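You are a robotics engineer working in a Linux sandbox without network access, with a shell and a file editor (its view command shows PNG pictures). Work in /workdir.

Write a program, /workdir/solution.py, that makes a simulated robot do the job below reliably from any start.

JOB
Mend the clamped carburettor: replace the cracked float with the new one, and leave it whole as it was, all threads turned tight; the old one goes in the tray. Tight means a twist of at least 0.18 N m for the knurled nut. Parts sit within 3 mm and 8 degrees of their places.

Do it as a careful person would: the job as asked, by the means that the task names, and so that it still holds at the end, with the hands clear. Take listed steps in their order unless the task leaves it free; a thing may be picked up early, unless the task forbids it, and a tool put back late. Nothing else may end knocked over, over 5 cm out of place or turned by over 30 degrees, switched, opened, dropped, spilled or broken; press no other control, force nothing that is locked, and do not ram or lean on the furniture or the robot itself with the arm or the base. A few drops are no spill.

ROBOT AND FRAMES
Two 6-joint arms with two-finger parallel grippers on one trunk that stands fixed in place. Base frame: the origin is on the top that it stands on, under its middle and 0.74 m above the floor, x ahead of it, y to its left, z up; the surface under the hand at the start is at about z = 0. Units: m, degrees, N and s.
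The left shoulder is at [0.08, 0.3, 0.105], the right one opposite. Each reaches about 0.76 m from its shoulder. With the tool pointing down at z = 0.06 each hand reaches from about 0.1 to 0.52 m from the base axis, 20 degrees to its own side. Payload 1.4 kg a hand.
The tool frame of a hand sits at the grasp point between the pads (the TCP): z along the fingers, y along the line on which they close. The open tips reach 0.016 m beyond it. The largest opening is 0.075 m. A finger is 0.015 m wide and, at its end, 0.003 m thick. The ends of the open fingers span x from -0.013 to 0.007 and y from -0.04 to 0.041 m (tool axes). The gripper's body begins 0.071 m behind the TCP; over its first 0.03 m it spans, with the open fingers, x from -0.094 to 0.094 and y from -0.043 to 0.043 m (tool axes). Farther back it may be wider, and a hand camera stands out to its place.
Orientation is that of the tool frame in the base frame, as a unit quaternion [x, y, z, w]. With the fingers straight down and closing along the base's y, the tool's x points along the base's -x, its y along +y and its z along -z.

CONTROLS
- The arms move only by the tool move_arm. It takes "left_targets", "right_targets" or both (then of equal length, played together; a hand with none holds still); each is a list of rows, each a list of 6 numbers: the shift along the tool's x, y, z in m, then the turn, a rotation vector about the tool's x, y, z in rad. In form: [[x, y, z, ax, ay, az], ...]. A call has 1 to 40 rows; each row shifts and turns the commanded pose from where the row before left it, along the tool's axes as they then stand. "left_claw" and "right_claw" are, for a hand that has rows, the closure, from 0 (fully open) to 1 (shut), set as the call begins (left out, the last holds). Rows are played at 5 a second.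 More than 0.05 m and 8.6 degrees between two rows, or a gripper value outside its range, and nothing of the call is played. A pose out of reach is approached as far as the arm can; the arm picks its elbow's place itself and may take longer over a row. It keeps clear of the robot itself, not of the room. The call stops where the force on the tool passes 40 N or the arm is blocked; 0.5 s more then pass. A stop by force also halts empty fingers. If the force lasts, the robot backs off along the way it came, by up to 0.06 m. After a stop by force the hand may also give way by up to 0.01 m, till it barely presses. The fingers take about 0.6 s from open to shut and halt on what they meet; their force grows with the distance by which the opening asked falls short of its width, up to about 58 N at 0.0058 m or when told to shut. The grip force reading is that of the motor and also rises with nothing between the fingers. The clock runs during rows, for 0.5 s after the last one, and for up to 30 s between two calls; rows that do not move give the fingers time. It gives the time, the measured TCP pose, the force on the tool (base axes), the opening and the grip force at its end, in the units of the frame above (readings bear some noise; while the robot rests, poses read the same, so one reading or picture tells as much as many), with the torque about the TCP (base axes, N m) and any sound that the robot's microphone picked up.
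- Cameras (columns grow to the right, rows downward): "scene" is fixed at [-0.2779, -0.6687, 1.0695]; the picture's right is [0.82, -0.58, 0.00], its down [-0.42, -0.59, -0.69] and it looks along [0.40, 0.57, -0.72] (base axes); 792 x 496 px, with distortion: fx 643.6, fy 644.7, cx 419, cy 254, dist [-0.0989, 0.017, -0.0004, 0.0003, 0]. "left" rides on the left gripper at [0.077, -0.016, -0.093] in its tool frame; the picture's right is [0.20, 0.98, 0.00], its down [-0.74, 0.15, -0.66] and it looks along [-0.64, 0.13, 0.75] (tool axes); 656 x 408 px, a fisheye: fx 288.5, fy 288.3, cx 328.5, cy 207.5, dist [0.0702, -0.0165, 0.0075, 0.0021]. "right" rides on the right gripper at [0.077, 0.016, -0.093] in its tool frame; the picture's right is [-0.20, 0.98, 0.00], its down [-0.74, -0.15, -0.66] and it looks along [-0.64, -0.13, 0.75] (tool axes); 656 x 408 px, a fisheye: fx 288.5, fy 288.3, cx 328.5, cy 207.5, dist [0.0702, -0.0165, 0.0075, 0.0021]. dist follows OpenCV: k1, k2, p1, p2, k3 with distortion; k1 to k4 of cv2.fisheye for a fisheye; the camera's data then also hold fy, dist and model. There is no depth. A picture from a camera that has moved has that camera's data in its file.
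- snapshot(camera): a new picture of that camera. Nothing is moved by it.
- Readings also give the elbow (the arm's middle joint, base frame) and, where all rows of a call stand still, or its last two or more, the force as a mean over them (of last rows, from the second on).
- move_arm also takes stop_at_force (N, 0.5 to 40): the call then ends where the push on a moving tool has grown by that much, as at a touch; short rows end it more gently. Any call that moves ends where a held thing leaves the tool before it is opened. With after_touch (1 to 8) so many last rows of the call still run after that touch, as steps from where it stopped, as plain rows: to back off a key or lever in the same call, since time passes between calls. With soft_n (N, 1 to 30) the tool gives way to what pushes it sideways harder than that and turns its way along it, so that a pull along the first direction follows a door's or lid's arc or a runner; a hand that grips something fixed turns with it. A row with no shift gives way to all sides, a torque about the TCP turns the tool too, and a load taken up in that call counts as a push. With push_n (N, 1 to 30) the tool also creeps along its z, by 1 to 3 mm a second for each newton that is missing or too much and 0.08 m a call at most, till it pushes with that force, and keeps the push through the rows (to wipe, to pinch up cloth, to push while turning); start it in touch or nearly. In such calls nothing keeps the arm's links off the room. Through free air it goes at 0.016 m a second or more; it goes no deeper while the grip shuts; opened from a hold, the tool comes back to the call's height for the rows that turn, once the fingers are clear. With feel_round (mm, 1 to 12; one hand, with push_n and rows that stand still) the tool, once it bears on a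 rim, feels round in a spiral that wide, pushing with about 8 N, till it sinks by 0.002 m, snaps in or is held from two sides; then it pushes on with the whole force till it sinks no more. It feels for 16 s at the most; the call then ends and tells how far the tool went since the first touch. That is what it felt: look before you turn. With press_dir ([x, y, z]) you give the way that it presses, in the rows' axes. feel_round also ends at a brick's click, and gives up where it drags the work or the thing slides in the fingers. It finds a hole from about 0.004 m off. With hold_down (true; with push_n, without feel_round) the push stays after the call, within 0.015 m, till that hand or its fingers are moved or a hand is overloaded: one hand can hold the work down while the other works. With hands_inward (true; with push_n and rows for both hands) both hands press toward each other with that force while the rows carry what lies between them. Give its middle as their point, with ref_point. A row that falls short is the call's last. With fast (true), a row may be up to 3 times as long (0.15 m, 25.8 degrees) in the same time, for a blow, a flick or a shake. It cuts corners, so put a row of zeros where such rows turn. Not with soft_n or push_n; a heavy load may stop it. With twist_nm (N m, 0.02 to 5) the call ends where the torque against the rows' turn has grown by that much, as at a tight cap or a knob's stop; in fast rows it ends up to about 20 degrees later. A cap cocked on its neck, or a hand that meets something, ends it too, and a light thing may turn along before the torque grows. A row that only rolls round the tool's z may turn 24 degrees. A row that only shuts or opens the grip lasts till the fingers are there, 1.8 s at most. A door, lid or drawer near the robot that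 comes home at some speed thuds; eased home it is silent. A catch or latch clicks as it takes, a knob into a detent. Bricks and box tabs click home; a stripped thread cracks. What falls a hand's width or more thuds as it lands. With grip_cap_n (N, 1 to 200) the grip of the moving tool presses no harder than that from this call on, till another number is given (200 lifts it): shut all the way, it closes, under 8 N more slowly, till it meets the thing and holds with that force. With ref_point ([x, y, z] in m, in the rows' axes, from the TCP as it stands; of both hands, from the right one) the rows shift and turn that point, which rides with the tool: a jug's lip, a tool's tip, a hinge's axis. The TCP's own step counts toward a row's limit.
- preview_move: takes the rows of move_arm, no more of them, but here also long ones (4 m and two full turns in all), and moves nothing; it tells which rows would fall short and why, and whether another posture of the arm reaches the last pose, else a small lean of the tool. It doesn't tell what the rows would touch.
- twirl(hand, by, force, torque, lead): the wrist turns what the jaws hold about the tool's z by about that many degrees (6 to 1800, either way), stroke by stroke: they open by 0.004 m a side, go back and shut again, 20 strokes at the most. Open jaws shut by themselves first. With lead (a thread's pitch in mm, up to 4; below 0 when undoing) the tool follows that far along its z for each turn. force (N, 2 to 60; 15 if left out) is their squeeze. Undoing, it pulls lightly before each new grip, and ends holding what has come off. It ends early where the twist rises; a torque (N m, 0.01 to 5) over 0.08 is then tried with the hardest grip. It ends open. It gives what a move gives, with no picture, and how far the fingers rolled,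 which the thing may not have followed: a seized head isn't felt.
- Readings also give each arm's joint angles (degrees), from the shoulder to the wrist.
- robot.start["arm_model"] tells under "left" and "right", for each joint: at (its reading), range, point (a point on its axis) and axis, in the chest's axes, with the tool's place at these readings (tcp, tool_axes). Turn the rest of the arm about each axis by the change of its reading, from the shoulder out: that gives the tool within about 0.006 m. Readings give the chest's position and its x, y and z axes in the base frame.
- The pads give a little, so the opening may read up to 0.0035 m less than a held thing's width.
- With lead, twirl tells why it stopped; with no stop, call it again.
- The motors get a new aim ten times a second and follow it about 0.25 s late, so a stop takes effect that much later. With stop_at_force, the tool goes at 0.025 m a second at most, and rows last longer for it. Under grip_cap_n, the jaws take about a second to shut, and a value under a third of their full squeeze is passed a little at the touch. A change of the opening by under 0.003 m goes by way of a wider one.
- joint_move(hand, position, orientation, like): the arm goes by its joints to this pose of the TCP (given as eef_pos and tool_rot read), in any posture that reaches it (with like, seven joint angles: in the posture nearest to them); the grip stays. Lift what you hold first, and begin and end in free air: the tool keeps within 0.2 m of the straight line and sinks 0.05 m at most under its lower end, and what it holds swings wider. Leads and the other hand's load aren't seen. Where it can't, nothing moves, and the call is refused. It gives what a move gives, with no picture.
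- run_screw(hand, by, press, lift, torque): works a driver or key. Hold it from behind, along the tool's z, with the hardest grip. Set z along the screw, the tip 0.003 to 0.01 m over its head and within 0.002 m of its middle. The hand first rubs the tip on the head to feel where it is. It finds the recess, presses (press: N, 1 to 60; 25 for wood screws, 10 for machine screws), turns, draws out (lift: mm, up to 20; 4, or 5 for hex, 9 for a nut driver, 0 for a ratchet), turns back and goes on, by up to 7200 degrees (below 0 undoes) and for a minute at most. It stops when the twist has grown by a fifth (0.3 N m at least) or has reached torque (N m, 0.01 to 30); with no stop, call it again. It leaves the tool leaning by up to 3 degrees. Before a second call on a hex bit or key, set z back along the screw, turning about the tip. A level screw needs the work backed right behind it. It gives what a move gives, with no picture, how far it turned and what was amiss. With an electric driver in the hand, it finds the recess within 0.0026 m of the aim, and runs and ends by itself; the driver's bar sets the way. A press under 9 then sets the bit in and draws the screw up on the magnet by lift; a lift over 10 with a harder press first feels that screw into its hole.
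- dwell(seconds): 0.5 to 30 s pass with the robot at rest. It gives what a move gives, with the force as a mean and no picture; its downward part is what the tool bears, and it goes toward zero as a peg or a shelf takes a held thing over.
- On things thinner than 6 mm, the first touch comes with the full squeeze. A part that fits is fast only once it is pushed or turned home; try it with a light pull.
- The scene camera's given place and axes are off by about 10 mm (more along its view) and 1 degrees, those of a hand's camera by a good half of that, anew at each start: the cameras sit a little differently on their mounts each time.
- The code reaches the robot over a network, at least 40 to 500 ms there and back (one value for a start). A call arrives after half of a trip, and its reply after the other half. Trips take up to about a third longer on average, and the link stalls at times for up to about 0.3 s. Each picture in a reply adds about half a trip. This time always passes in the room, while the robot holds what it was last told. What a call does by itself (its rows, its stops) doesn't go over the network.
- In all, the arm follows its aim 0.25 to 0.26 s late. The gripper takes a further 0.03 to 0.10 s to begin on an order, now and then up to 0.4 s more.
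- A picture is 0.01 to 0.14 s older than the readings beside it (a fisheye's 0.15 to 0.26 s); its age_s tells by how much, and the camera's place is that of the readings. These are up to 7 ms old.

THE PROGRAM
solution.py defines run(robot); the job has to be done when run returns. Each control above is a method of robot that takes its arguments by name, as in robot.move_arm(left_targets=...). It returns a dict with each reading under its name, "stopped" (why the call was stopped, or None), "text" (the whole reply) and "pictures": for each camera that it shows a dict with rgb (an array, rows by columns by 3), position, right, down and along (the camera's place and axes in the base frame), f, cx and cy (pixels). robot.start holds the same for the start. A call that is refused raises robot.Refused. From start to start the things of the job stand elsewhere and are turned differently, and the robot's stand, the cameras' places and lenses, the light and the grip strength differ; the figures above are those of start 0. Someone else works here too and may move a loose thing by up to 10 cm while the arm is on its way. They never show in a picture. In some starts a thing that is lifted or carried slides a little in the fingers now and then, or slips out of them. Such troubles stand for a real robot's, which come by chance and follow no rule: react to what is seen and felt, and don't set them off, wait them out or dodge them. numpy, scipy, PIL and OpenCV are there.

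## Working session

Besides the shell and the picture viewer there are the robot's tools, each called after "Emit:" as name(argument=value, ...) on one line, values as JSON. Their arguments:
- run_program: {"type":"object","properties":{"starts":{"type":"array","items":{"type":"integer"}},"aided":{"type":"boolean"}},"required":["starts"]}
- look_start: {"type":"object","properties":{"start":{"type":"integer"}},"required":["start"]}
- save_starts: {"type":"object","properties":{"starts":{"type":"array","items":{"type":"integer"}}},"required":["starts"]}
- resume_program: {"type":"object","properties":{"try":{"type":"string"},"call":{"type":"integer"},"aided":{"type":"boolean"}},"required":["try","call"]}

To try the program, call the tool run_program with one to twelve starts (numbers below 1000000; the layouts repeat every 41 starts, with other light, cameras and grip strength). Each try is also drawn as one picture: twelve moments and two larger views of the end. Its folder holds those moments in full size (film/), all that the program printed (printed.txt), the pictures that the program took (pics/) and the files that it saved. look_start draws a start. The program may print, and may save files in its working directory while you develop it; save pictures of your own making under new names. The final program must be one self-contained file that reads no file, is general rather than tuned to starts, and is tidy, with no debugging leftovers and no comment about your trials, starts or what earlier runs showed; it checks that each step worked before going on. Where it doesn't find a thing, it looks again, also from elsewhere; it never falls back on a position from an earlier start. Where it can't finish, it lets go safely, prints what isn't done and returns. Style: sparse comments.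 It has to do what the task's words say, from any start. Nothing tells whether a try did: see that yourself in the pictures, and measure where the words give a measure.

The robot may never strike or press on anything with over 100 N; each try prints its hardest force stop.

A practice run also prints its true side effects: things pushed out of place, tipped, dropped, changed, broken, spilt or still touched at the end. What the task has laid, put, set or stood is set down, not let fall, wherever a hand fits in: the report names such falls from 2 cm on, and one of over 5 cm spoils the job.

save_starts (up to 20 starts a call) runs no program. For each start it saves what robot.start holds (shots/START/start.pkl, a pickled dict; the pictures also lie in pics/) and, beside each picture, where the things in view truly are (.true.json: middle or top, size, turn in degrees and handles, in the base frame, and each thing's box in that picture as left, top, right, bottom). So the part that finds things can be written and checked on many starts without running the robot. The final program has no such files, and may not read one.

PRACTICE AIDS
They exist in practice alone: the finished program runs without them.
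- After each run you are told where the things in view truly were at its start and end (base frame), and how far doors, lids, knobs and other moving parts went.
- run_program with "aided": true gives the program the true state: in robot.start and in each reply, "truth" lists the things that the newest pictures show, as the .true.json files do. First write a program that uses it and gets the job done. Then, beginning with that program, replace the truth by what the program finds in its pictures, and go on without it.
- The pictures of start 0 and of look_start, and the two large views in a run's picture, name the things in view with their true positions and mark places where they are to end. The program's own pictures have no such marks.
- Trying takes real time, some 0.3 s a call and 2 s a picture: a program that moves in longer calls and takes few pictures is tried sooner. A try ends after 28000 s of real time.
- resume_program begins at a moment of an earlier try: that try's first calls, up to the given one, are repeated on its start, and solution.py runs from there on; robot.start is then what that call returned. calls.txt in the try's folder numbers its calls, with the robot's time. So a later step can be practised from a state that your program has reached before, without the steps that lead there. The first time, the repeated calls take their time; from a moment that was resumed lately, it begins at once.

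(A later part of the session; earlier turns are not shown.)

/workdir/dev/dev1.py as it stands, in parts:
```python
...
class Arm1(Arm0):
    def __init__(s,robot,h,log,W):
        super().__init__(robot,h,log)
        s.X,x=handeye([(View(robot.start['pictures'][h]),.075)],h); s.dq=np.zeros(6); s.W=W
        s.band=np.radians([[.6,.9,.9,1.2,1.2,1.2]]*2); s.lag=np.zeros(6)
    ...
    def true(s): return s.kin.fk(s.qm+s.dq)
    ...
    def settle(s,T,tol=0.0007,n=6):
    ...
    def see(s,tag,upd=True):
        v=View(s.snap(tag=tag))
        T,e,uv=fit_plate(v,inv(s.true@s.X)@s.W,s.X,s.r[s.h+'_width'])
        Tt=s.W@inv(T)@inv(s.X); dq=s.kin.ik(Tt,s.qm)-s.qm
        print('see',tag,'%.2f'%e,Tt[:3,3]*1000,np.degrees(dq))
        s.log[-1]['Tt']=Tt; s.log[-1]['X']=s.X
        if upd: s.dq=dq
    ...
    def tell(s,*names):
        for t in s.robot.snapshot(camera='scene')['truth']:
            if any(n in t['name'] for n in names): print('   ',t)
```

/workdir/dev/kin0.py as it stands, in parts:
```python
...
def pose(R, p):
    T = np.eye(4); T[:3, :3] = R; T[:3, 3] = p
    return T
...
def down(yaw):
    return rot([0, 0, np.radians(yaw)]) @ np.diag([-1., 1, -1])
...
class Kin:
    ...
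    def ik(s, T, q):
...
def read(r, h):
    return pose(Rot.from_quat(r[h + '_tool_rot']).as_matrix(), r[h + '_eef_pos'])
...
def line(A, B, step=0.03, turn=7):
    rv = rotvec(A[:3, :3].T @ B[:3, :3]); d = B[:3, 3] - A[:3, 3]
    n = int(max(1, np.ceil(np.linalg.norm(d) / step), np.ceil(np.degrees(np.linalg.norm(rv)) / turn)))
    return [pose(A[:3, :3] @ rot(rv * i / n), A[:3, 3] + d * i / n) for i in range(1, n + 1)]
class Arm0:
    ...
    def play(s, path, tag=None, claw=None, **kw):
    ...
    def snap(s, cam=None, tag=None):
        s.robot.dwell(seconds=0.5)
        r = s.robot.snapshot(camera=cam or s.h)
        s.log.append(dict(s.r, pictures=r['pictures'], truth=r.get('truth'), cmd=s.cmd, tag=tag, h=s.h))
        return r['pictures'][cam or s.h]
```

```bash
cd /workdir/dev; cat > mont.py <<'E'
import sys,pickle,cv2,numpy as np
def mont(ims,cols,out='/workdir/pics/a.png'):
    while len(ims)%cols: ims.append(np.zeros_like(ims[0]))
    cv2.imwrite(out,np.vstack([np.hstack(ims[i:i+cols]) for i in range(0,len(ims),cols)]))
def pics(run):
    import glob
    L=pickle.load(open(glob.glob(f'/workdir/runs/{run}*/log.pkl')[0],'rb'))
    return [r for r in L if r.get('pictures')]
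def crop(r,box=(200,20,460,280),sc=1.5):
    im=list(r['pictures'].values())[0]['rgb'][box[1]:box[3],box[0]:box[2],::-1]
    return cv2.resize(im,None,fx=sc,fy=sc,interpolation=cv2.INTER_CUBIC)
E
python3 -c "
from mont import *
P=pics('008'); mont([crop(r) for r in P[-4:]],4)"
```

```text
(no output)
```

View /workdir/pics/a.png

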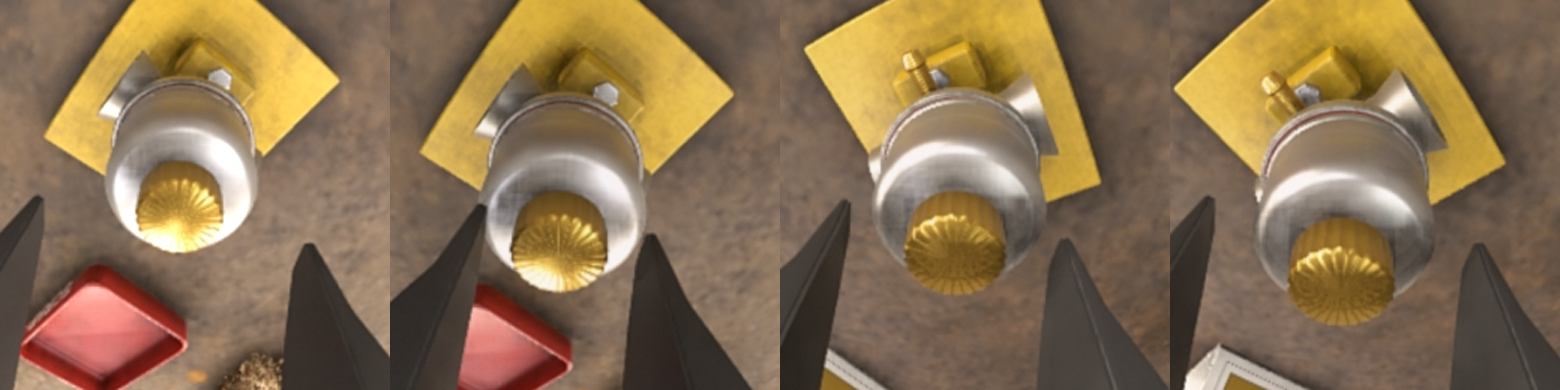

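```bash
cd /workdir/dev; cat >> dev1.py <<'E'
    def track(s,poses,hold=1,**kw):
        q=s.qm; Q=[q]
        for T in poses: Q.append(s.kin.ik(T,Q[-1]+s.dq)-s.dq)
        Q=np.array(Q); V=np.diff(Q,axis=0); V=np.tanh(V/np.radians(.08))
        C=Q[1:]+np.where(V>0,s.band[0],s.band[1])*V
        path=[s.kin.fk(c) for c in C]; path+= [path[-1]]*hold+[s.kin.fk(Q[-1])]
        full=[]; last=s.cmd
        for T in path: full+=line(last,T,0.045,8.4); last=T
        r=s.play(full,**kw)
        s.err=(s.true[:3,3]-poses[-1][:3,3])*1000
        return r
    def glide(s,T,step=.02,turn=6,**kw): return s.track(line(s.true,T,step,turn),**kw)
    def info(s,tag):
        r=s.r;h=s.h
        print(tag,'t',r['time_s'],'true',s.true[:3,3]*1000,'j6',r[h+'_joint angles'][6],'F',r[h+'_ft_force'],'M',r[h+'_wrist_torque'],'w',r[h+'_width'],r[h+'_grip_force'],[ (k,v) for k,v in r.items() if 'sound' in k or 'heard' in k])
    def grip(s,c,**kw): return s.play([s.cmd],claw=c,**kw)
def arc(c,y0,y1,z0,z1,step=6):
    n=int(np.ceil(abs(y1-y0)/step)) or 1
    return [pose(down(y0+(y1-y0)*i/n),[c[0],c[1],z0+(z1-z0)*i/n]) for i in range(1,n+1)]
E
cat > ../solution.py <<'E'
import sys; sys.path.insert(0,'/workdir/dev')
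from dev1 import *
def run(robot):
    log=[]
    try: go(robot,log)
    finally: pickle.dump(log,open('log.pkl','wb'))
def go(robot,log):
    W=pose(rot([0,0,np.radians(-94)]),[.172,.03,0]); c=W[:3,3]
    a=Arm1(robot,'left',log,W)
    a.go(pose(down(-10),[0.25,0.25,0.15]))
    a.go(pose(down(-67),c+[0,0,.15])); a.see('full')
    a.settle(pose(down(-67),c+[0,0,.137])); a.see('full')
    y0,y1=-147,13
    a.track(arc(c,-67,y0,.137,.137),claw=.4); a.info('arc'); a.see('full',False)
    z=.120
    for k in range(12):
        a.glide(pose(down(y0),c+[0,0,z]),step=.004); a.info('down'); a.settle(pose(down(y0),c+[0,0,z]),tol=.001)
        a.grip(1,grip_cap_n=25); a.play([a.cmd]*3); a.info('grip')
        ys=[y0,y0+3,y0+6,y0+9,y0+12,y0+16,y0+20,y0+30,y0+40,y1] if k==0 else [y0,y1]
        for u,w in zip(ys,ys[1:]):
            a.track(arc(c,u,w,z,z)); a.info(w)
        zb=a.true[2,3]; base=a.cmd.copy()
        a.go(pose(base[:3,:3],base[:3,3]+[0,0,.012])); a.info('pull'); a.tell('nut')
        if a.true[2,3]-zb>.004: break
        a.go(base); a.grip(.45)
        a.track(arc(c,y1,y0,z+.004,z+.004)); a.info('back')
        z+=.0005
    a.glide(pose(down(y1),c+[0,0,.14])); a.see('nut',False)
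    a.track(arc(c,y1,-67,.14,.14)); a.see('nut',False); a.tell('nut')
    pickle.dump(dict(cmd=a.cmd,dq=a.dq,band=a.band,X=a.X),open('/workdir/dev/state.pkl','wb'))
E
```

```text
(no output)
```

Emit:
run_program(starts=[0], aided=true)

```text
start 0: the program ran to its end; ended at 383 s after 171 calls; force stops 0; side effects: none; picture: runs/009_start0/film.png
truly, at the start (base frame, m): clamped carburettor middle [0.172, 0.03, 0.053], turned -94.0 degrees; new float middle [0.234, 0.359, 0.011], turned -141.0 degrees; float cup middle [0.172, 0.03, 0.083], turned -94.0 degrees; knurled nut middle [0.172, 0.03, 0.107], turned -94.0 degrees; scrap top [0.216, -0.15, 0.004], turned -100.0 degrees; idle screw middle [0.483, -0.252, 0.079], turned to 180.0 degrees (shut 0.0, open 540.0); choke knob middle [0.448, -0.218, 0.054], slid to 0.0 (shut 0.0, open 0.013); carburettor leaflet middle [0.417, 0.315, 0.133], turned -83.0 degrees; throttle lever middle [0.47, -0.243, 0.047], turned to -0.0 degrees (shut 0.0, open 75.0); stripped carburettor middle [0.493, -0.208, 0.046], turned -70.0 degrees; oily cotton waste middle [0.367, -0.134, 0.016]; float pin middle [0.553, -0.324, 0.001], turned -37.0 degrees; jet needle middle [0.57, -0.289, 0.001], turned -44.0 degrees; big screwdriver middle [0.307, -0.361, 0.013], turned 33.0 degrees; fallen leaf middle [0.484, -0.452, 0.001], turned -120.0 degrees; float bowl middle [0.572, -0.396, 0.02], turned -48.0 degrees
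truly, at the end (base frame, m): clamped carburettor middle [0.172, 0.03, 0.053], turned -94.0 degrees; new float middle [0.234, 0.359, 0.011], turned -141.0 degrees; float cup middle [0.172, 0.03, 0.083], turned -94.0 degrees; knurled nut middle [0.172, 0.03, 0.112], turned 5.0 degrees; scrap top [0.216, -0.15, 0.004], turned -100.0 degrees; idle screw middle [0.483, -0.252, 0.079], turned to 180.0 degrees (shut 0.0, open 540.0); choke knob middle [0.448, -0.218, 0.054], slid to 0.0 (shut 0.0, open 0.013); throttle lever middle [0.47, -0.243, 0.047], turned to -0.0 degrees (shut 0.0, open 75.0); stripped carburettor middle [0.493, -0.208, 0.046], turned -70.0 degrees; oily cotton waste middle [0.367, -0.134, 0.016]; float pin middle [0.553, -0.324, 0.001], turned -37.0 degrees; jet needle middle [0.57, -0.289, 0.001], turned -44.0 degrees; big screwdriver middle [0.307, -0.361, 0.013], turned 33.0 degrees; fallen leaf middle [0.484, -0.452, 0.001], turned -120.0 degrees; float bowl middle [0.572, -0.396, 0.02], turned -48.0 degrees; tray middle [0.216, -0.15, 0.012], turned -100.0 degrees
truly, parts that move: idle screw turns from 0 (shut) to 540 (open) degrees: 180 at the start, 180 to 180 on the way, 180 at the end; choke knob slides from 0 (shut) to 13 (open) mm: 0 at the start, 0 to 0 on the way, 0 at the end; throttle lever turns from 0 (shut) to 75 (open) degrees: -0 at the start, -0 to -0 on the way, -0 at the end

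settle 3 [-0.09 -0.53  0.55] [0.99 0.96 0.99 1.32 1.42 1.22 0.81 1.34 0.81 1.43 0.92 1.09]
grip t 295.2 true [172.49  29.64 123.95] j6 -72.5 F [0.1, 0.1, -0.2] M [0.02, 0.01, 0.01] w 0.0255 20.3 []
13 t 301.9 true [170.38  29.75 122.61] j6 70.0 F [-0.8, 0.9, 0.4] M [-0.19, -0.05, -0.05] w 0.0255 20.4 []
pull t 303.1 true [169.87  30.93 122.84] j6 70.1 F [-2.6, 2.7, -9.6] M [-0.15, 0.04, -0.07] w 0.0253 22.5 []
    {'name': 'knurled nut', 'centre': [0.172, 0.03, 0.112], 'size': [0.026, 0.026, 0.015], 'yaw': 46.0, 'tilt': 0, 'foot_top_z': [0.104, 0.119]}
back t 312.6 true [170.48  29.96 127.33] j6 -71.9 F [-0.4, -2.4, 0.2] M [0.03, 0.03, 0.05] w 0.0411 0.0 []
down t 314.1 true [171.96  30.33 123.92] j6 -72.3 F [-0.2, -1.6, 0.7] M [0.03, 0.0, -0.03] w 0.0411 0.1 []
settle 2 [0.4  0.57 0.25] [0.94 0.96 0.96 1.58 1.51 1.22 0.81 1.43 0.81 1.26 0.92 1.26]
grip t 321.6 true [171.7   29.23 124.73] j6 -72.5 F [-1.0, -0.8, 0.6] M [-0.07, -0.13, -0.05] w 0.0246 23.0 []
13 t 328.4 true [170.59  29.65 123.48] j6 70.4 F [0.3, 0.7, -0.4] M [-0.17, -0.02, -0.06] w 0.0246 23.2 []
pull t 329.4 true [170.08  30.93 123.71] j6 70.4 F [-2.0, 2.7, -8.7] M [-0.14, 0.01, -0.09] w 0.0246 22.4 []
    {'name': 'knurled nut', 'centre': [0.172, 0.03, 0.112], 'size': [0.026, 0.026, 0.015], 'yaw': -154.0, 'tilt': 0, 'foot_top_z': [0.104, 0.12]}
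back t 339.1 true [170.78  31.24 129.5 ] j6 -71.9 F [-0.4, 0.5, 0.8] M [0.0, 0.03, 0.02] w 0.0409 0.0 []
down t 340.8 true [172.2   28.98 127.22] j6 -72.4 F [-0.1, 0.0, 1.0] M [0.02, 0.03, 0.01] w 0.0409 0.1 []
settle 3 [ 0.2  -0.02 -0.25] [0.93 0.71 1.21 1.58 1.51 1.22 0.81 1.41 0.81 1.26 0.92 1.43]
grip t 349.7 true [171.91  29.21 125.64] j6 -72.5 F [-0.3, -2.4, 3.1] M [0.03, 0.03, -0.03] w 0.0251 22.9 []
13 t 356.4 true [170.79  30.13 124.28] j6 70.2 F [-1.6, 1.8, 1.0] M [-0.2, 0.02, -0.05] w 0.0251 22.3 []
pull t 357.4 true [170.1   30.72 124.62] j6 70.5 F [-2.5, 1.9, -6.5] M [-0.15, -0.03, -0.09] w 0.0251 22.4 []
    {'name': 'knurled nut', 'centre': [0.172, 0.03, 0.112], 'size': [0.026, 0.026, 0.015], 'yaw': 5.0, 'tilt': 0, 'foot_top_z': [0.105, 0.12]}
back t 367.2 true [170.68  31.35 128.73] j6 -72.1 F [0.7, 0.2, 0.6] M [-0.03, 0.04, 0.0] w 0.0411 0.1 []
see nut 0.08 [173.17  31.75 140.92] [-1.73 -0.67  1.45  0.04 -2.07  0.12]
see nut 0.07 [170.21  31.34 139.66] [-0.61 -0.01  0.9   0.43 -0.84  1.3 ]
    {'name': 'knurled nut', 'centre': [0.172, 0.03, 0.112], 'size': [0.026, 0.026, 0.015], 'yaw': 5.0, 'tilt': 0, 'foot_top_z': [0.105, 0.12]}
```

```bash
cd /workdir; head -32 runs/009_start0/printed.txt | cut -c1-150; grep knurled runs/009_start0/printed.txt | awk '{print $7,$13,$17,$18}' | tr '\n' ';'
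```

```text
see full 0.07 [166.17  37.03 145.85] [-0.54 -1.6   2.65 -0.51 -0.62  1.39]
settle 5 [-0.1   0.75 -0.9 ] [0.79 1.16 0.65 1.2  1.21 1.22 0.6  0.9  1.06 1.25 1.2  0.94]
see full 0.06 [173.59  25.74 137.07] [-0.66  0.09  0.85  0.48 -0.85  1.32]
arc t 23.4 true [170.93  30.26 135.14] j6 -71.9 F [-0.1, -1.3, 1.1] M [0.0, -0.02, 0.07] w 0.0451 0.2 []
see full 0.06 [171.05  31.73 134.54] [-0.82 -0.24  1.34  0.26 -0.94  1.4 ]
down t 27.4 true [171.35  30.94 117.24] j6 -72.4 F [-0.2, -1.0, -0.3] M [0.02, -0.01, 0.02] w 0.0451 0.1 []
settle 5 [ 0.52  0.09 -0.15] [0.79 1.24 0.65 1.2  1.21 1.22 0.72 1.15 1.51 1.25 1.2  1.09]
grip t 42.5 true [171.79  29.51 120.15] j6 -72.8 F [0.4, 0.8, -0.4] M [0.08, -0.02, 0.0] w 0.0252 20.7 []
-144 t 44.5 true [171.84  29.37 120.1 ] j6 -70.5 F [-0.6, -0.5, 0.5] M [0.07, -0.02, -0.02] w 0.0248 22.7 []
-141 t 46.0 true [171.4   29.13 120.16] j6 -67.6 F [0.6, 0.3, -0.3] M [0.16, 0.07, 0.03] w 0.0247 22.0 []
-138 t 47.4 true [171.65  29.08 120.1 ] j6 -65.1 F [0.7, -0.9, 0.2] M [0.17, 0.01, -0.04] w 0.0246 21.1 []
-135 t 48.9 true [171.68  29.33 120.06] j6 -62.2 F [-0.4, -1.4, 0.0] M [0.23, 0.06, -0.02] w 0.0246 21.8 []
-131 t 50.4 true [171.33  29.17 120.11] j6 -58.7 F [2.0, 0.0, -0.5] M [0.17, 0.1, -0.07] w 0.0246 21.3 []
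-127 t 51.8 true [171.25  29.08 120.1 ] j6 -54.6 F [1.5, -0.8, 0.2] M [0.25, 0.1, -0.01] w 0.0246 21.2 []
-117 t 53.5 true [171.57  28.96 119.93] j6 -45.3 F [0.4, -1.9, 0.7] M [0.17, 0.13, -0.04] w 0.0246 21.5 []
-107 t 55.1 true [171.22  29.02 119.8 ] j6 -36.3 F [1.3, -0.5, 0.1] M [0.13, 0.17, 0.0] w 0.0247 21.3 []
13 t 60.4 true [171.35  29.82 118.59] j6 69.9 F [1.7, -0.7, 1.9] M [-0.17, 0.02, -0.06] w 0.0247 21.0 []
pull t 61.5 true [170.74  30.91 119.11] j6 69.9 F [-1.5, 1.5, -7.4] M [-0.17, -0.02, -0.07] w 0.0248 21.9 []
    {'name': 'knurled nut', 'centre': [0.172, 0.03, 0.108], 'size': [0.026, 0.026, 0.015], 'yaw': 58.0, 'tilt': 0, 'foot_top_z': [0.1, 0.115]}
back t 71.0 true [171.19  29.54 123.59] j6 -72.0 F [-0.4, -1.1, 0.3] M [0.04, 0.01, 0.02] w 0.0418 0.1 []
down t 72.5 true [170.68  30.31 119.73] j6 -72.4 F [1.0, -1.8, 0.9] M [0.08, 0.02, 0.0] w 0.0418 0.1 []
settle 2 [-0.18  0.5   0.25] [0.79 1.24 0.91 1.2  1.21 1.22 0.67 1.52 1.51 1.34 1.2  1.09]
grip t 79.7 true [171.87  29.49 120.26] j6 -72.4 F [0.5, -0.8, 0.8] M [0.06, 0.07, 0.01] w 0.0252 21.7 []
13 t 86.4 true [170.55  29.93 118.48] j6 70.0 F [-0.6, 0.7, 0.7] M [-0.12, 0.05, 0.02] w 0.0252 21.4 []
pull t 87.4 true [170.24  31.1  119.11] j6 70.0 F [-1.8, 1.4, -9.4] M [-0.12, 0.04, -0.05] w 0.0252 22.0 []
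    {'name': 'knurled nut', 'centre': [0.172, 0.03, 0.108], 'size': [0.026, 0.026, 0.015], 'yaw': -145.0, 'tilt': 0, 'foot_top_z': [0.1, 0.116]}
back t 97.0 true [171.    29.21 125.26] j6 -72.1 F [-0.1, -1.1, 0.3] M [-0.01, 0.01, 0.01] w 0.0412 0.0 []
down t 98.7 true [170.99  30.29 120.87] j6 -72.7 F [-0.8, -0.6, -0.2] M [0.0, 0.01, 0.0] w 0.0412 0.0 []
settle 5 [ 0.12  3.21 -3.55] [0.72 1.24 0.61 1.2  1.28 1.22 0.78 1.52 0.97 1.42 1.2  1.09]
grip t 113.2 true [171.41  28.73 124.13] j6 -72.5 F [0.4, -1.4, 3.6] M [0.07, 0.04, -0.04] w 0.025 21.9 []
13 t 119.9 true [170.88  29.58 122.54] j6 70.0 F [0.5, 1.1, 2.2] M [-0.15, -0.04, -0.06] w 0.025 21.9 []
pull t 121.0 true [170.28  30.77 122.86] j6 70.3 F [-2.3, 1.7, -7.5] M [-0.11, 0.03, -0.07] w 0.025 21.9 []
0.108], 58.0, [0.1, 0.115]};0.108], -145.0, [0.1, 0.116]};0.108], 15.0, [0.101, 0.116]};0.109], 175.0, [0.101, 0.117]};0.109], -28.0, [0.102, 0.117]};0.11], 131.0, [0.102, 0.117]};0.11], -69.0, [0.103, 0.118]};0.111], 89.0, [0.103, 0.118]};0.111], -113.0, [0.103, 0.119]};0.112], 46.0, [0.104, 0.119]};0.112], -154.0, [0.104, 0.12]};0.112], 5.0, [0.105, 0.12]};0.112], 5.0, [0.105, 0.12]};
```

```bash
cd /workdir/dev; python3 - <<'E'
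from kin0 import *
np.set_printoptions(precision=2,suppress=True,linewidth=160)
L=pickle.load(open('../runs/009_start0/log.pkl','rb'))
k=Kin(pickle.load(open('../shots/0/start.pkl','rb')),'left')
qm=lambda r:k.ik(read(r,'left'),np.radians(r['left_joint angles'])[J])
D=[[] for _ in range(6)]
for a,b in zip(L,L[1:]):
    if isinstance(b['tag'],tuple):
        _,qs,peak=b['tag']; q0,q1=qm(a),qm(b)
        for j in range(6): D[j].append(np.degrees([peak[j]-q0[j],q1[j]-q0[j],peak[j]-q1[j]]))
for j in range(5):
    d=np.array(D[j]); d=d[np.argsort(d[:,0])]; d=d[np.abs(d[:,0])>.3]
    print(j,' '.join('%.2f>%.2f'%(a,b) for a,b,c in d))
E
```

```text
0 -0.99>-0.23 -0.92>-0.20 -0.89>-0.07 -0.89>-0.02 -0.88>-0.12 -0.88>-0.24 -0.87>-0.06 -0.84>-0.02 -0.79>-0.24 -0.78>-0.05 -0.70>0.00 -0.70>-0.09 -0.66>0.09 0.85>0.00 0.91>0.21 0.92>0.01 0.94>0.15 0.95>0.18 0.98>-0.04 1.03>0.11 1.16>0.22 1.43>0.64
1 -1.87>-0.26 -1.77>-0.23 -1.77>-0.36 -1.74>-0.34 -1.73>-0.57 -1.71>-0.13 -1.69>-0.05 -1.65>-0.19 -1.56>-0.48 -1.52>-0.16 -1.51>-0.02 -1.50>-0.06 -1.32>-0.09 1.08>0.44 1.18>0.08 1.26>0.06 1.31>0.15 1.36>0.47 1.53>0.27 3.55>2.50
2 -2.24>-0.43 -2.05>-0.88 -2.04>-0.40 -1.86>-0.85 -1.75>-0.11 -1.74>-0.93 -1.69>-0.12 -1.62>-0.66 -1.61>-0.14 -1.61>-0.09 -1.44>-0.03 -1.42>0.02 -1.38>-0.77 -1.23>0.03 -0.97>-0.17 -0.93>-0.05 -0.83>-0.06 -0.80>-0.08 0.72>0.01 0.87>0.01 1.03>0.09 1.11>-0.03 1.18>0.23 1.31>0.11 1.37>0.37 1.39>0.16 1.43>0.49 1.46>0.92 1.47>1.15 1.57>0.10 1.82>0.84
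3 -1.87>-0.45 -1.86>-0.60 -1.73>-0.26 -1.67>-0.08 -1.65>-0.43 -1.64>-0.22 -1.54>-0.21 -1.49>-0.06 1.43>0.09 1.53>-0.11
4 -1.42>-0.45 -1.23>-0.34 1.42>0.33 1.45>0.00 1.45>0.15 1.46>0.23 1.50>0.11 1.59>0.44 1.63>0.23 1.64>0.00 1.66>0.13 1.83>0.45 2.81>1.60
```

```bash
cd /workdir/dev; cat >> dev1.py <<'E'
def restore(robot,h,log,W,name):
    a=Arm1.__new__(Arm1); Arm0.__init__(a,robot,h,log); a.W=W
    a.__dict__.update(pickle.load(open(f'/workdir/dev/{name}.pkl','rb')))
    a.r=robot.dwell(seconds=.5)
    return a
def store(a,name): pickle.dump(dict(cmd=a.cmd,dq=a.dq,band=a.band,X=a.X),open(f'/workdir/dev/{name}.pkl','wb'))
E
cat > ../solution.py <<'E'
import sys; sys.path.insert(0,'/workdir/dev')
from dev1 import *
def run(robot):
    log=[]
    try: go(robot,log)
    finally: pickle.dump(log,open('log.pkl','wb'))
def go(robot,log):
    W=pose(rot([0,0,np.radians(-94)]),[.172,.03,0]); c=W[:3,3]
    a=restore(robot,'left',log,W,'state')
    a.band=np.radians([[.75,1.1,1,1.25,1.2,1.2]]*2)
    P=lambda y,z,o=(0,0): pose(down(y),[c[0]+o[0],c[1]+o[1],z])
    def tour(tag,z=.145):
        for yaw,off,zz in ((-67,(0,0),z),(-10,(0,0),z),(-130,(0,0),z),(-67,(-.02,.06),z-.02),(-67,(0,0),z)):
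            a.glide(P(yaw,zz,off)); a.see(tag,False)
    y0,y1=-147,13
    a.track(arc(c,-67,y0,.137,.137),claw=.4)
    z=.1255
    for k in range(5):
        a.glide(P(y0,z),step=.004); a.info('down')
        a.grip(1,grip_cap_n=25); a.play([a.cmd]*3)
        a.track(arc(c,y0,y1,z,z)); a.info('turned')
        zb=a.true[2,3]; base=a.cmd.copy()
        a.go(pose(base[:3,:3],base[:3,3]+[0,0,.012])); a.info('pull'); a.tell('nut')
        if a.true[2,3]-zb>.003: break
        a.go(base); a.grip(.45)
        a.track(arc(c,y1,y0,z+.004,z+.004))
        z+=.0004
    a.glide(P(y1,.145)); a.see('heldnut',False)
    a.track(arc(c,y1,-67,.145,.145)); a.see('heldnut',False)
    def park(xy,yaw,z,tag):
        a.glide(pose(down(yaw),[xy[0],xy[1],.15])); a.glide(pose(down(yaw),[xy[0],xy[1],z+.02])); a.snap(tag='held'+tag)
        a.track(line(a.true,pose(down(yaw),[xy[0],xy[1],z-.012]),.002),stop_at_force=5); a.info('parked'); a.tell(tag)
        a.cmd=a.T
        a.grip(0); a.snap(tag='table'+tag); a.glide(pose(down(yaw),[xy[0],xy[1],.07])); a.snap(tag='table'+tag); a.tell(tag)
        a.glide(pose(down(yaw),[xy[0],xy[1],.15]))
    park((.27,.13),-40,.019,'nut')
    a.glide(P(-67,.15)); tour('cup')
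    a.glide(P(-67,.135)); a.see('cup'); a.glide(P(-67,.093),step=.005); a.info('atcup')
    a.grip(1,grip_cap_n=25); a.play([a.cmd]*3); a.info('grip'); a.see('gripcup',False)
    a.glide(P(-67,.147),step=.004); a.info('lifted'); a.see('heldcup',False); a.tell('cup','float')
    park((.2,.2),-40,.027,'cup')
    a.glide(P(-67,.15)); tour('old')
    a.glide(P(-67,.135)); a.see('old'); a.glide(P(-67,.087),step=.005); a.info('atold')
    a.grip(1,grip_cap_n=15); a.play([a.cmd]*3); a.info('grip'); a.see('gripold',False)
    a.glide(P(-67,.14),step=.004); a.info('lifted'); a.see('heldold',False); a.tell('float')
    park((.28,0),-60,.021,'float')
    a.glide(P(-67,.15)); tour('bare')
    store(a,'state2')
E
```

```text
(no output)
```

Emit:
resume_program(try="009_start0", call=171, aided=true)

```text
start 0: the program ran to its end; ended at 618 s after 137 calls; force stops 0; side effects: none; picture: runs/010_start0/film.png
truly, at the start (base frame, m): clamped carburettor middle [0.172, 0.03, 0.053], turned -94.0 degrees; new float middle [0.234, 0.359, 0.011], turned -141.0 degrees; float cup middle [0.172, 0.03, 0.083], turned -94.0 degrees; knurled nut middle [0.172, 0.03, 0.107], turned -94.0 degrees; scrap top [0.216, -0.15, 0.004], turned -100.0 degrees; idle screw middle [0.483, -0.252, 0.079], turned to 180.0 degrees (shut 0.0, open 540.0); choke knob middle [0.448, -0.218, 0.054], slid to 0.0 (shut 0.0, open 0.013); carburettor leaflet middle [0.417, 0.315, 0.133], turned -83.0 degrees; throttle lever middle [0.47, -0.243, 0.047], turned to -0.0 degrees (shut 0.0, open 75.0); stripped carburettor middle [0.493, -0.208, 0.046], turned -70.0 degrees; oily cotton waste middle [0.367, -0.134, 0.016]; float pin middle [0.553, -0.324, 0.001], turned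 -37.0 degrees; jet needle middle [0.57, -0.289, 0.001], turned -44.0 degrees; big screwdriver middle [0.307, -0.361, 0.013], turned 33.0 degrees; fallen leaf middle [0.484, -0.452, 0.001], turned -120.0 degrees; float bowl middle [0.572, -0.396, 0.02], turned -48.0 degrees
truly, at the end (base frame, m): clamped carburettor middle [0.172, 0.03, 0.053], turned -94.0 degrees; new float middle [0.234, 0.359, 0.011], turned -141.0 degrees; float cup middle [0.203, 0.201, 0.017], turned -67.0 degrees; knurled nut middle [0.272, 0.131, 0.008], turned -88.0 degrees; cracked float middle [0.252, 0.028, 0.011], turned -89.0 degrees; scrap top [0.216, -0.15, 0.004], turned -100.0 degrees; idle screw middle [0.483, -0.252, 0.079], turned to 180.0 degrees (shut 0.0, open 540.0); choke knob middle [0.448, -0.218, 0.054], slid to 0.0 (shut 0.0, open 0.013); throttle lever middle [0.47, -0.243, 0.047], turned to -0.0 degrees (shut 0.0, open 75.0); stripped carburettor middle [0.493, -0.208, 0.046], turned -70.0 degrees; oily cotton waste middle [0.367, -0.134, 0.016]; float pin middle [0.553, -0.324, 0.001], turned -37.0 degrees; jet needle middle [0.57, -0.289, 0.001], turned -44.0 degrees; big screwdriver middle [0.307, -0.361, 0.013], turned 33.0 degrees; tray middle [0.216, -0.15, 0.012], turned -100.0 degrees; fallen leaf middle [0.484, -0.452, 0.001], turned -120.0 degrees
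truly, parts that move: idle screw turns from 0 (shut) to 540 (open) degrees: 180 at the start, 180 to 180 on the way, 180 at the end; choke knob slides from 0 (shut) to 13 (open) mm: 0 at the start, 0 to 0 on the way, 0 at the end; throttle lever turns from 0 (shut) to 75 (open) degrees: -0 at the start, -0 to -0 on the way, -0 at the end
03, 0.201, 0.017], 'size': [0.052, 0.052, 0.034], 'yaw': -67.0, 'tilt': 0, 'foot_top_z': [0.0, 0.034]}
    {'name': 'cracked float', 'centre': [0.174, 0.027, 0.128], 'size': [0.041, 0.041, 0.022], 'yaw': -94.0, 'tilt': 0, 'foot_top_z': [0.117, 0.139]}
    {'name': 'float pin', 'centre': [0.553, -0.324, 0.001], 'size': [0.03, 0.003, 0.003], 'yaw': -37.0, 'tilt': 0, 'foot_top_z': [0.0, 0.003]}
left hand out of reach, approached as far as the arm can row 5 (row 5: joint 4 at its end (1 is at the shoulder); short by 0.009 m and 1.0 degrees)
stopped stopped in row 2 (left hand): the force on the tool changed by as much as was asked; the commanded pose now lies on the row's line, as far along as the tool got
parked t 580.4 true [246.79  31.36  20.62] j6 -7.3 F [-0.7, 2.1, -0.2] M [-0.02, 0.03, -0.01] w 0.0407 10.7 []
    {'name': 'new float', 'centre': [0.234, 0.359, 0.011], 'size': [0.041, 0.041, 0.022], 'yaw': -141.0, 'tilt': 0, 'foot_top_z': [0.0, 0.022]}
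    {'name': 'float cup', 'centre': [0.203, 0.201, 0.017], 'size': [0.052, 0.052, 0.034], 'yaw': -67.0, 'tilt': 0, 'foot_top_z': [0.0, 0.034]}
    {'name': 'cracked float', 'centre': [0.251, 0.028, 0.012], 'size': [0.041, 0.041, 0.022], 'yaw': -89.0, 'tilt': 2, 'foot_top_z': [0.0, 0.024]}
    {'name': 'float pin', 'centre': [0.553, -0.324, 0.001], 'size': [0.03, 0.003, 0.003], 'yaw': -37.0, 'tilt': 0, 'foot_top_z': [0.0, 0.003]}
    {'name': 'new float', 'centre': [0.234, 0.359, 0.011], 'size': [0.041, 0.041, 0.022], 'yaw': -141.0, 'tilt': 0, 'foot_top_z': [0.0, 0.022]}
    {'name': 'float cup', 'centre': [0.203, 0.201, 0.017], 'size': [0.052, 0.052, 0.034], 'yaw': -67.0, 'tilt': 0, 'foot_top_z': [0.0, 0.034]}
    {'name': 'cracked float', 'centre': [0.252, 0.028, 0.011], 'size': [0.041, 0.041, 0.022], 'yaw': -89.0, 'tilt': 0, 'foot_top_z': [0.0, 0.022]}
    {'name': 'float pin', 'centre': [0.553, -0.324, 0.001], 'size': [0.03, 0.003, 0.003], 'yaw': -37.0, 'tilt': 0, 'foot_top_z': [0.0, 0.003]}
left hand out of reach, approached as far as the arm can row 4 (row 4: joint 4 at its end (1 is at the shoulder); short by 0.018 m and 0.0 degrees)
see bare 0.06 [173.06  29.7  128.52] [-1.29  1.8  -1.09  1.94 -1.41  0.64]
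see bare 0.07 [170.05  36.05 127.66] [-1.05 -0.25  0.97  0.45 -1.1   0.95]
see bare 0.05 [170.34  34.05 126.28] [-0.82 -0.36  1.36  0.25 -1.02  1.13]
see bare 0.11 [150.77  92.57 110.  ] [-0.59 -0.09  0.82  0.8  -0.62  1.47]
see bare 0.07 [171.    26.37 125.9 ] [-0.83  0.28  0.62  0.54 -1.07  1.09]
```

```bash
cd /workdir; grep -v "float pin\|new float\|float bowl" runs/010_start0/printed.txt | head -48 | cut -c1-175; cd dev; python3 -c "
from mont import *
P=pics('010'); print([(i,r['tag']) for i,r in enumerate(P)])
sel=[0,2,3,4,9,11,12,13,15,20,22,23,24,26,27]
mont([crop(P[i],(200,10,460,290),1.2) for i in sel],5)"
```

```text
down t 390.0 true [171.49  29.63 124.3 ] j6 -72.4 F [-0.2, -0.7, 0.3] M [0.01, 0.02, 0.01] w 0.0448 0.1 []
turned t 400.2 true [171.18  29.94 122.83] j6 70.3 F [-0.2, 1.0, 0.3] M [-0.17, -0.03, -0.04] w 0.0252 21.0 []
pull t 401.4 true [169.99  30.82 123.25] j6 70.5 F [-3.1, 2.9, -8.1] M [-0.12, 0.04, -0.08] w 0.0252 20.7 []
    {'name': 'knurled nut', 'centre': [0.172, 0.03, 0.113], 'size': [0.026, 0.026, 0.015], 'yaw': 164.0, 'tilt': 0, 'foot_top_z': [0.105, 0.121]}
down t 412.6 true [171.98  29.83 124.25] j6 -72.2 F [-0.5, -1.0, 0.6] M [0.03, -0.01, 0.02] w 0.0411 0.1 []
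turned t 422.5 true [170.71  29.24 123.03] j6 70.6 F [1.4, 1.0, 1.2] M [-0.06, -0.01, -0.06] w 0.0249 22.4 []
pull t 423.6 true [171.35  28.49 127.32] j6 70.7 F [-0.7, 0.6, -2.1] M [-0.04, -0.06, -0.05] w 0.0249 21.8 []
    {'name': 'knurled nut', 'centre': [0.173, 0.028, 0.118], 'size': [0.026, 0.026, 0.015], 'yaw': -36.0, 'tilt': 1, 'foot_top_z': [0.11, 0.126]}
see heldnut 0.07 [173.86  27.15 141.94] [-1.55 -0.4   1.24  0.08 -1.88  0.33]
see heldnut 0.07 [173.4   27.61 142.44] [-0.89  0.21  0.7   0.44 -1.02  1.22]
stopped stopped in row 12 (left hand): the force on the tool changed by as much as was asked; the commanded pose now lies on the row's line, as far along as the tool got
parked t 444.5 true [267.28 131.54  16.53] j6 -1.5 F [0.6, -0.9, 1.8] M [0.0, 0.03, -0.02] w 0.0249 21.7 []
    {'name': 'knurled nut', 'centre': [0.272, 0.131, 0.008], 'size': [0.026, 0.026, 0.015], 'yaw': -88.0, 'tilt': 1, 'foot_top_z': [0.0, 0.016]}
    {'name': 'knurled nut', 'centre': [0.272, 0.131, 0.008], 'size': [0.026, 0.026, 0.015], 'yaw': -88.0, 'tilt': 0, 'foot_top_z': [0.0, 0.015]}
see cup 0.09 [172.16  31.92 147.91] [-0.94  0.76  0.01  1.15 -1.08  1.05]
see cup 0.07 [170.89  32.74 145.31] [-0.79 -0.42  1.11  0.38 -1.01  1.1 ]
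see cup 0.04 [170.49  33.58 144.21] [-0.64 -0.32  1.42  0.21 -0.87  1.34]
see cup 0.09 [152.52  95.37 127.46] [-1.5  -0.38  0.89  0.86 -1.37  0.41]
see cup 0.06 [171.66  30.29 144.37] [-0.68  0.    0.86  0.39 -0.87  1.37]
see cup 0.07 [169.43  35.32 135.96] [-0.63 -1.01  2.04 -0.31 -0.74  1.45]
atcup t 489.6 true [169.39  33.49  93.8 ] j6 -1.1 F [-0.1, 0.3, 0.2] M [-0.01, 0.0, 0.03] w 0.0752 0.0 []
grip t 493.2 true [169.3   33.39  93.8 ] j6 -1.0 F [-0.4, 0.3, 0.2] M [-0.03, -0.04, 0.0] w 0.0508 21.1 []
see gripcup 0.08 [171.09  32.32  93.59] [-0.89 -0.08  1.03  0.38 -0.85  1.16]
lifted t 499.2 true [170.66  31.54 145.28] j6 -1.2 F [-0.8, 1.5, -1.8] M [-0.04, -0.04, -0.02] w 0.0508 21.8 []
see heldcup 0.07 [173.19  28.78 144.83] [-1.01  0.6   0.26  0.72 -1.11  1.  ]
    {'name': 'float cup', 'centre': [0.174, 0.027, 0.134], 'size': [0.052, 0.052, 0.034], 'yaw': -94.0, 'tilt': 1, 'foot_top_z': [0.117, 0.151]}
    {'name': 'cracked float', 'centre': [0.172, 0.03, 0.077], 'size': [0.041, 0.041, 0.022], 'yaw': -94.0, 'tilt': 0, 'foot_top_z': [0.066, 0.088]}
stopped stopped in row 15 (left hand): the force on the tool changed by as much as was asked; the commanded pose now lies on the row's line, as far along as the tool got
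parked t 513.3 true [195.25 204.41  24.2 ] j6 -5.3 F [1.1, 1.1, 1.5] M [0.0, -0.08, 0.01] w 0.0508 21.6 []
    {'name': 'float cup', 'centre': [0.203, 0.201, 0.017], 'size': [0.052, 0.052, 0.034], 'yaw': -67.0, 'tilt': 0, 'foot_top_z': [0.0, 0.034]}
    {'name': 'float cup', 'centre': [0.203, 0.201, 0.017], 'size': [0.052, 0.052, 0.034], 'yaw': -67.0, 'tilt': 0, 'foot_top_z': [0.0, 0.034]}
see old 0.07 [173.56  29.85 147.92] [-0.7  -0.44  1.44  0.2  -0.76  1.45]
see old 0.08 [173.51  31.53 144.87] [-1.01 -0.74  1.5   0.09 -1.1   0.89]
see old 0.04 [170.21  30.84 144.31] [-0.93 -0.45  1.48  0.17 -1.21  1.04]
see old 0.13 [152.13  91.57 127.5 ] [-1.28 -0.78  1.33  0.52 -1.33  0.65]
see old 0.06 [171.79  29.68 143.67] [-0.46 -0.7   1.69 -0.25 -0.58  1.58]
see old 0.06 [171.25  32.07 137.05] [-0.81 -0.25  1.21  0.29 -0.85  1.26]
atold t 559.0 true [169.83  33.06  85.76] j6 -0.8 F [-0.1, 0.0, 0.7] M [-0.02, 0.01, 0.02] w 0.0749 0.1 []
grip t 563.9 true [170.02  33.06  85.95] j6 -0.8 F [-0.5, 0.7, -0.1] M [-0.01, -0.01, -0.01] w 0.0407 10.8 []
see gripold 0.10 [171.44  32.69  86.1 ] [-1.12  0.34  0.51  0.83 -1.06  1.01]
lifted t 569.8 true [171.76  30.98 137.01] j6 -1.0 F [-0.1, 0.3, -0.7] M [-0.02, 0.05, 0.03] w 0.0407 11.1 []
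see heldold 0.06 [173.8   28.23 136.95] [-1.11  1.39 -0.69  1.49 -1.2   0.91]
    {'name': 'float cup', 'centre': [0.203, 0.201, 0.017], 'size': [0.052, 0.052, 0.034], 'yaw': -67.0, 'tilt': 0, 'foot_top_z': [0.0, 0.034]}
    {'name': 'cracked float', 'centre': [0.174, 0.027, 0.128], 'size': [0.041, 0.041, 0.022], 'yaw': -94.0, 'tilt': 0, 'foot_top_z': [0.117, 0.139]}
left hand out of reach, approached as far as the arm can row 5 (row 5: joint 4 at its end (1 is at the shoulder); short by 0.009 m and 1.0 degrees)
stopped stopped in row 2 (left hand): the force on the tool changed by as much as was asked; the commanded pose now lies on the row's line, as far along as the tool got
parked t 580.4 true [246.79  31.36  20.62] j6 -7.3 F [-0.7, 2.1, -0.2] M [-0.02, 0.03, -0.01] w 0.0407 10.7 []
    {'name': 'float cup', 'centre': [0.203, 0.201, 0.017], 'size': [0.052, 0.052, 0.034], 'yaw': -67.0, 'tilt': 0, 'foot_top_z': [0.0, 0.034]}
[(0, 'heldnut'), (1, 'heldnut'), (2, 'heldnut'), (3, 'tablenut'), (4, 'tablenut'), (5, 'cup'), (6, 'cup'), (7, 'cup'), (8, 'cup'), (9, 'cup'), (10, 'cup'), (11, 'gripcup'), (12, 'heldcup'), (13, 'heldcup'), (14, 'tablecup'), (15, 'tablecup'), (16, 'old'), (17, 'old'), (18, 'old'), (19, 'old'), (20, 'old'), (21, 'old'), (22, 'gripold'), (23, 'heldold'), (24, 'heldfloat'), (25, 'tablefloat'), (26, 'tablefloat'), (27, 'bare'), (28, 'bare'), (29, 'bare'), (30, 'bare'), (31, 'bare')]
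```

View /workdir/pics/a.png

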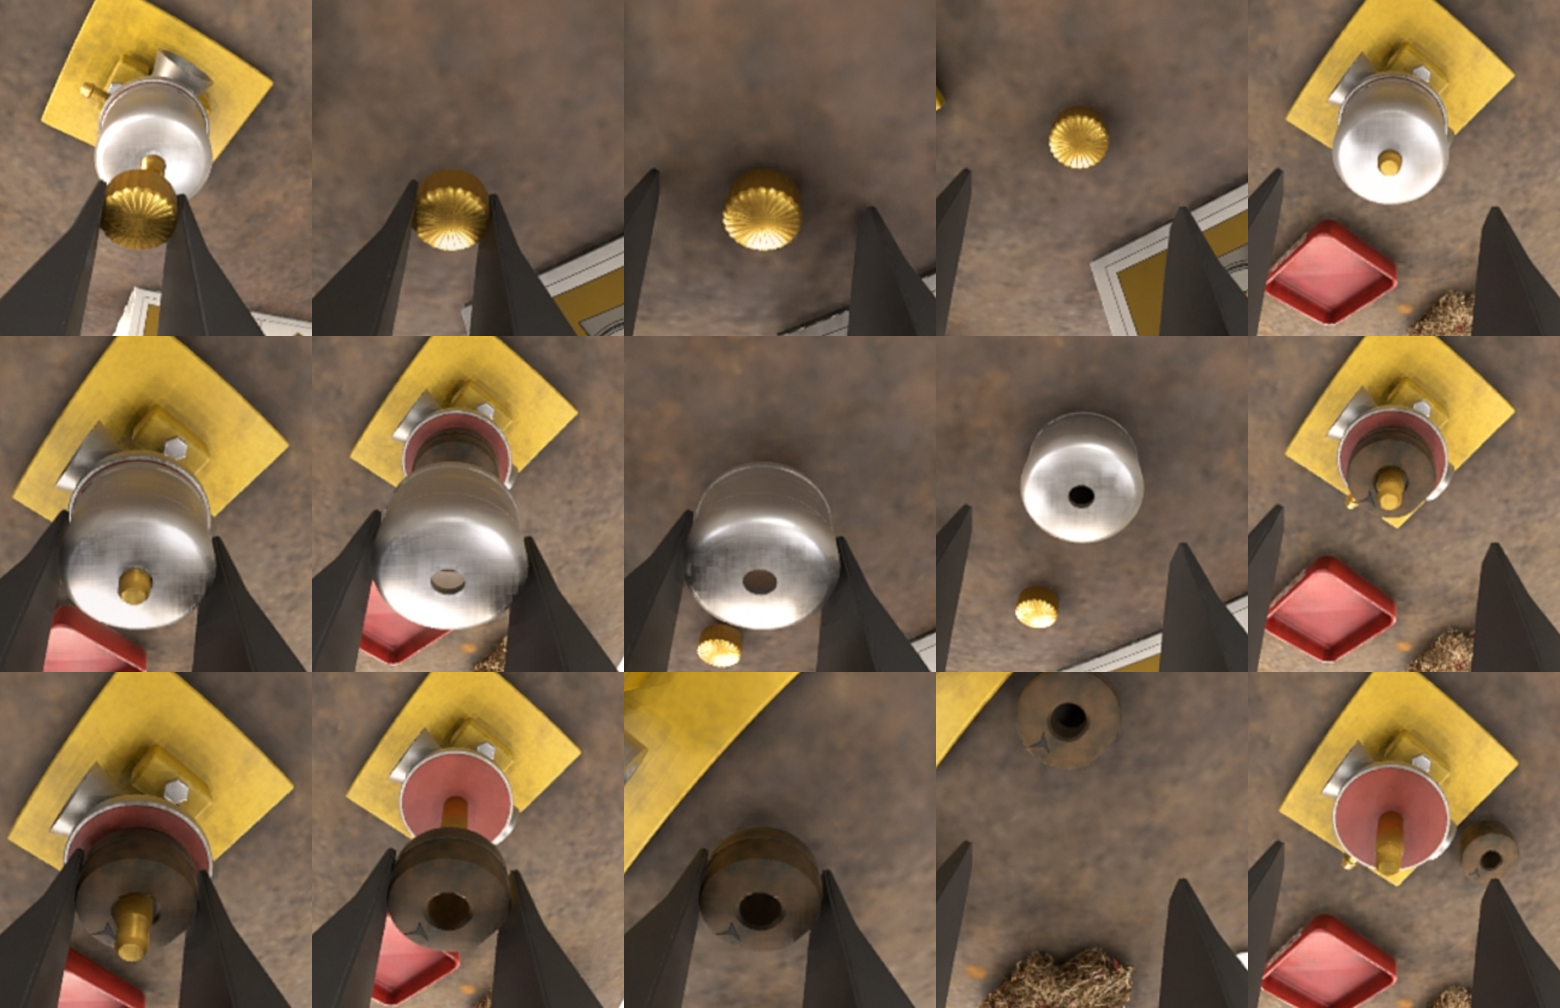

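```bash
cd /workdir/dev; python3 -c "
from mont import *
P=pics('010')
g=lambda im:(255*(im/255.)**.75).astype(np.uint8)
B=[(30,(250,100,410,260)),(27,(260,60,420,220)),(21,(250,50,410,210)),(11,(235,105,395,265)),(13,(235,105,395,265)),(3,(235,105,395,265))]
mont([g(crop(P[i],b,3.2)) for i,b in B],3)"
```

```text
(no output)
```

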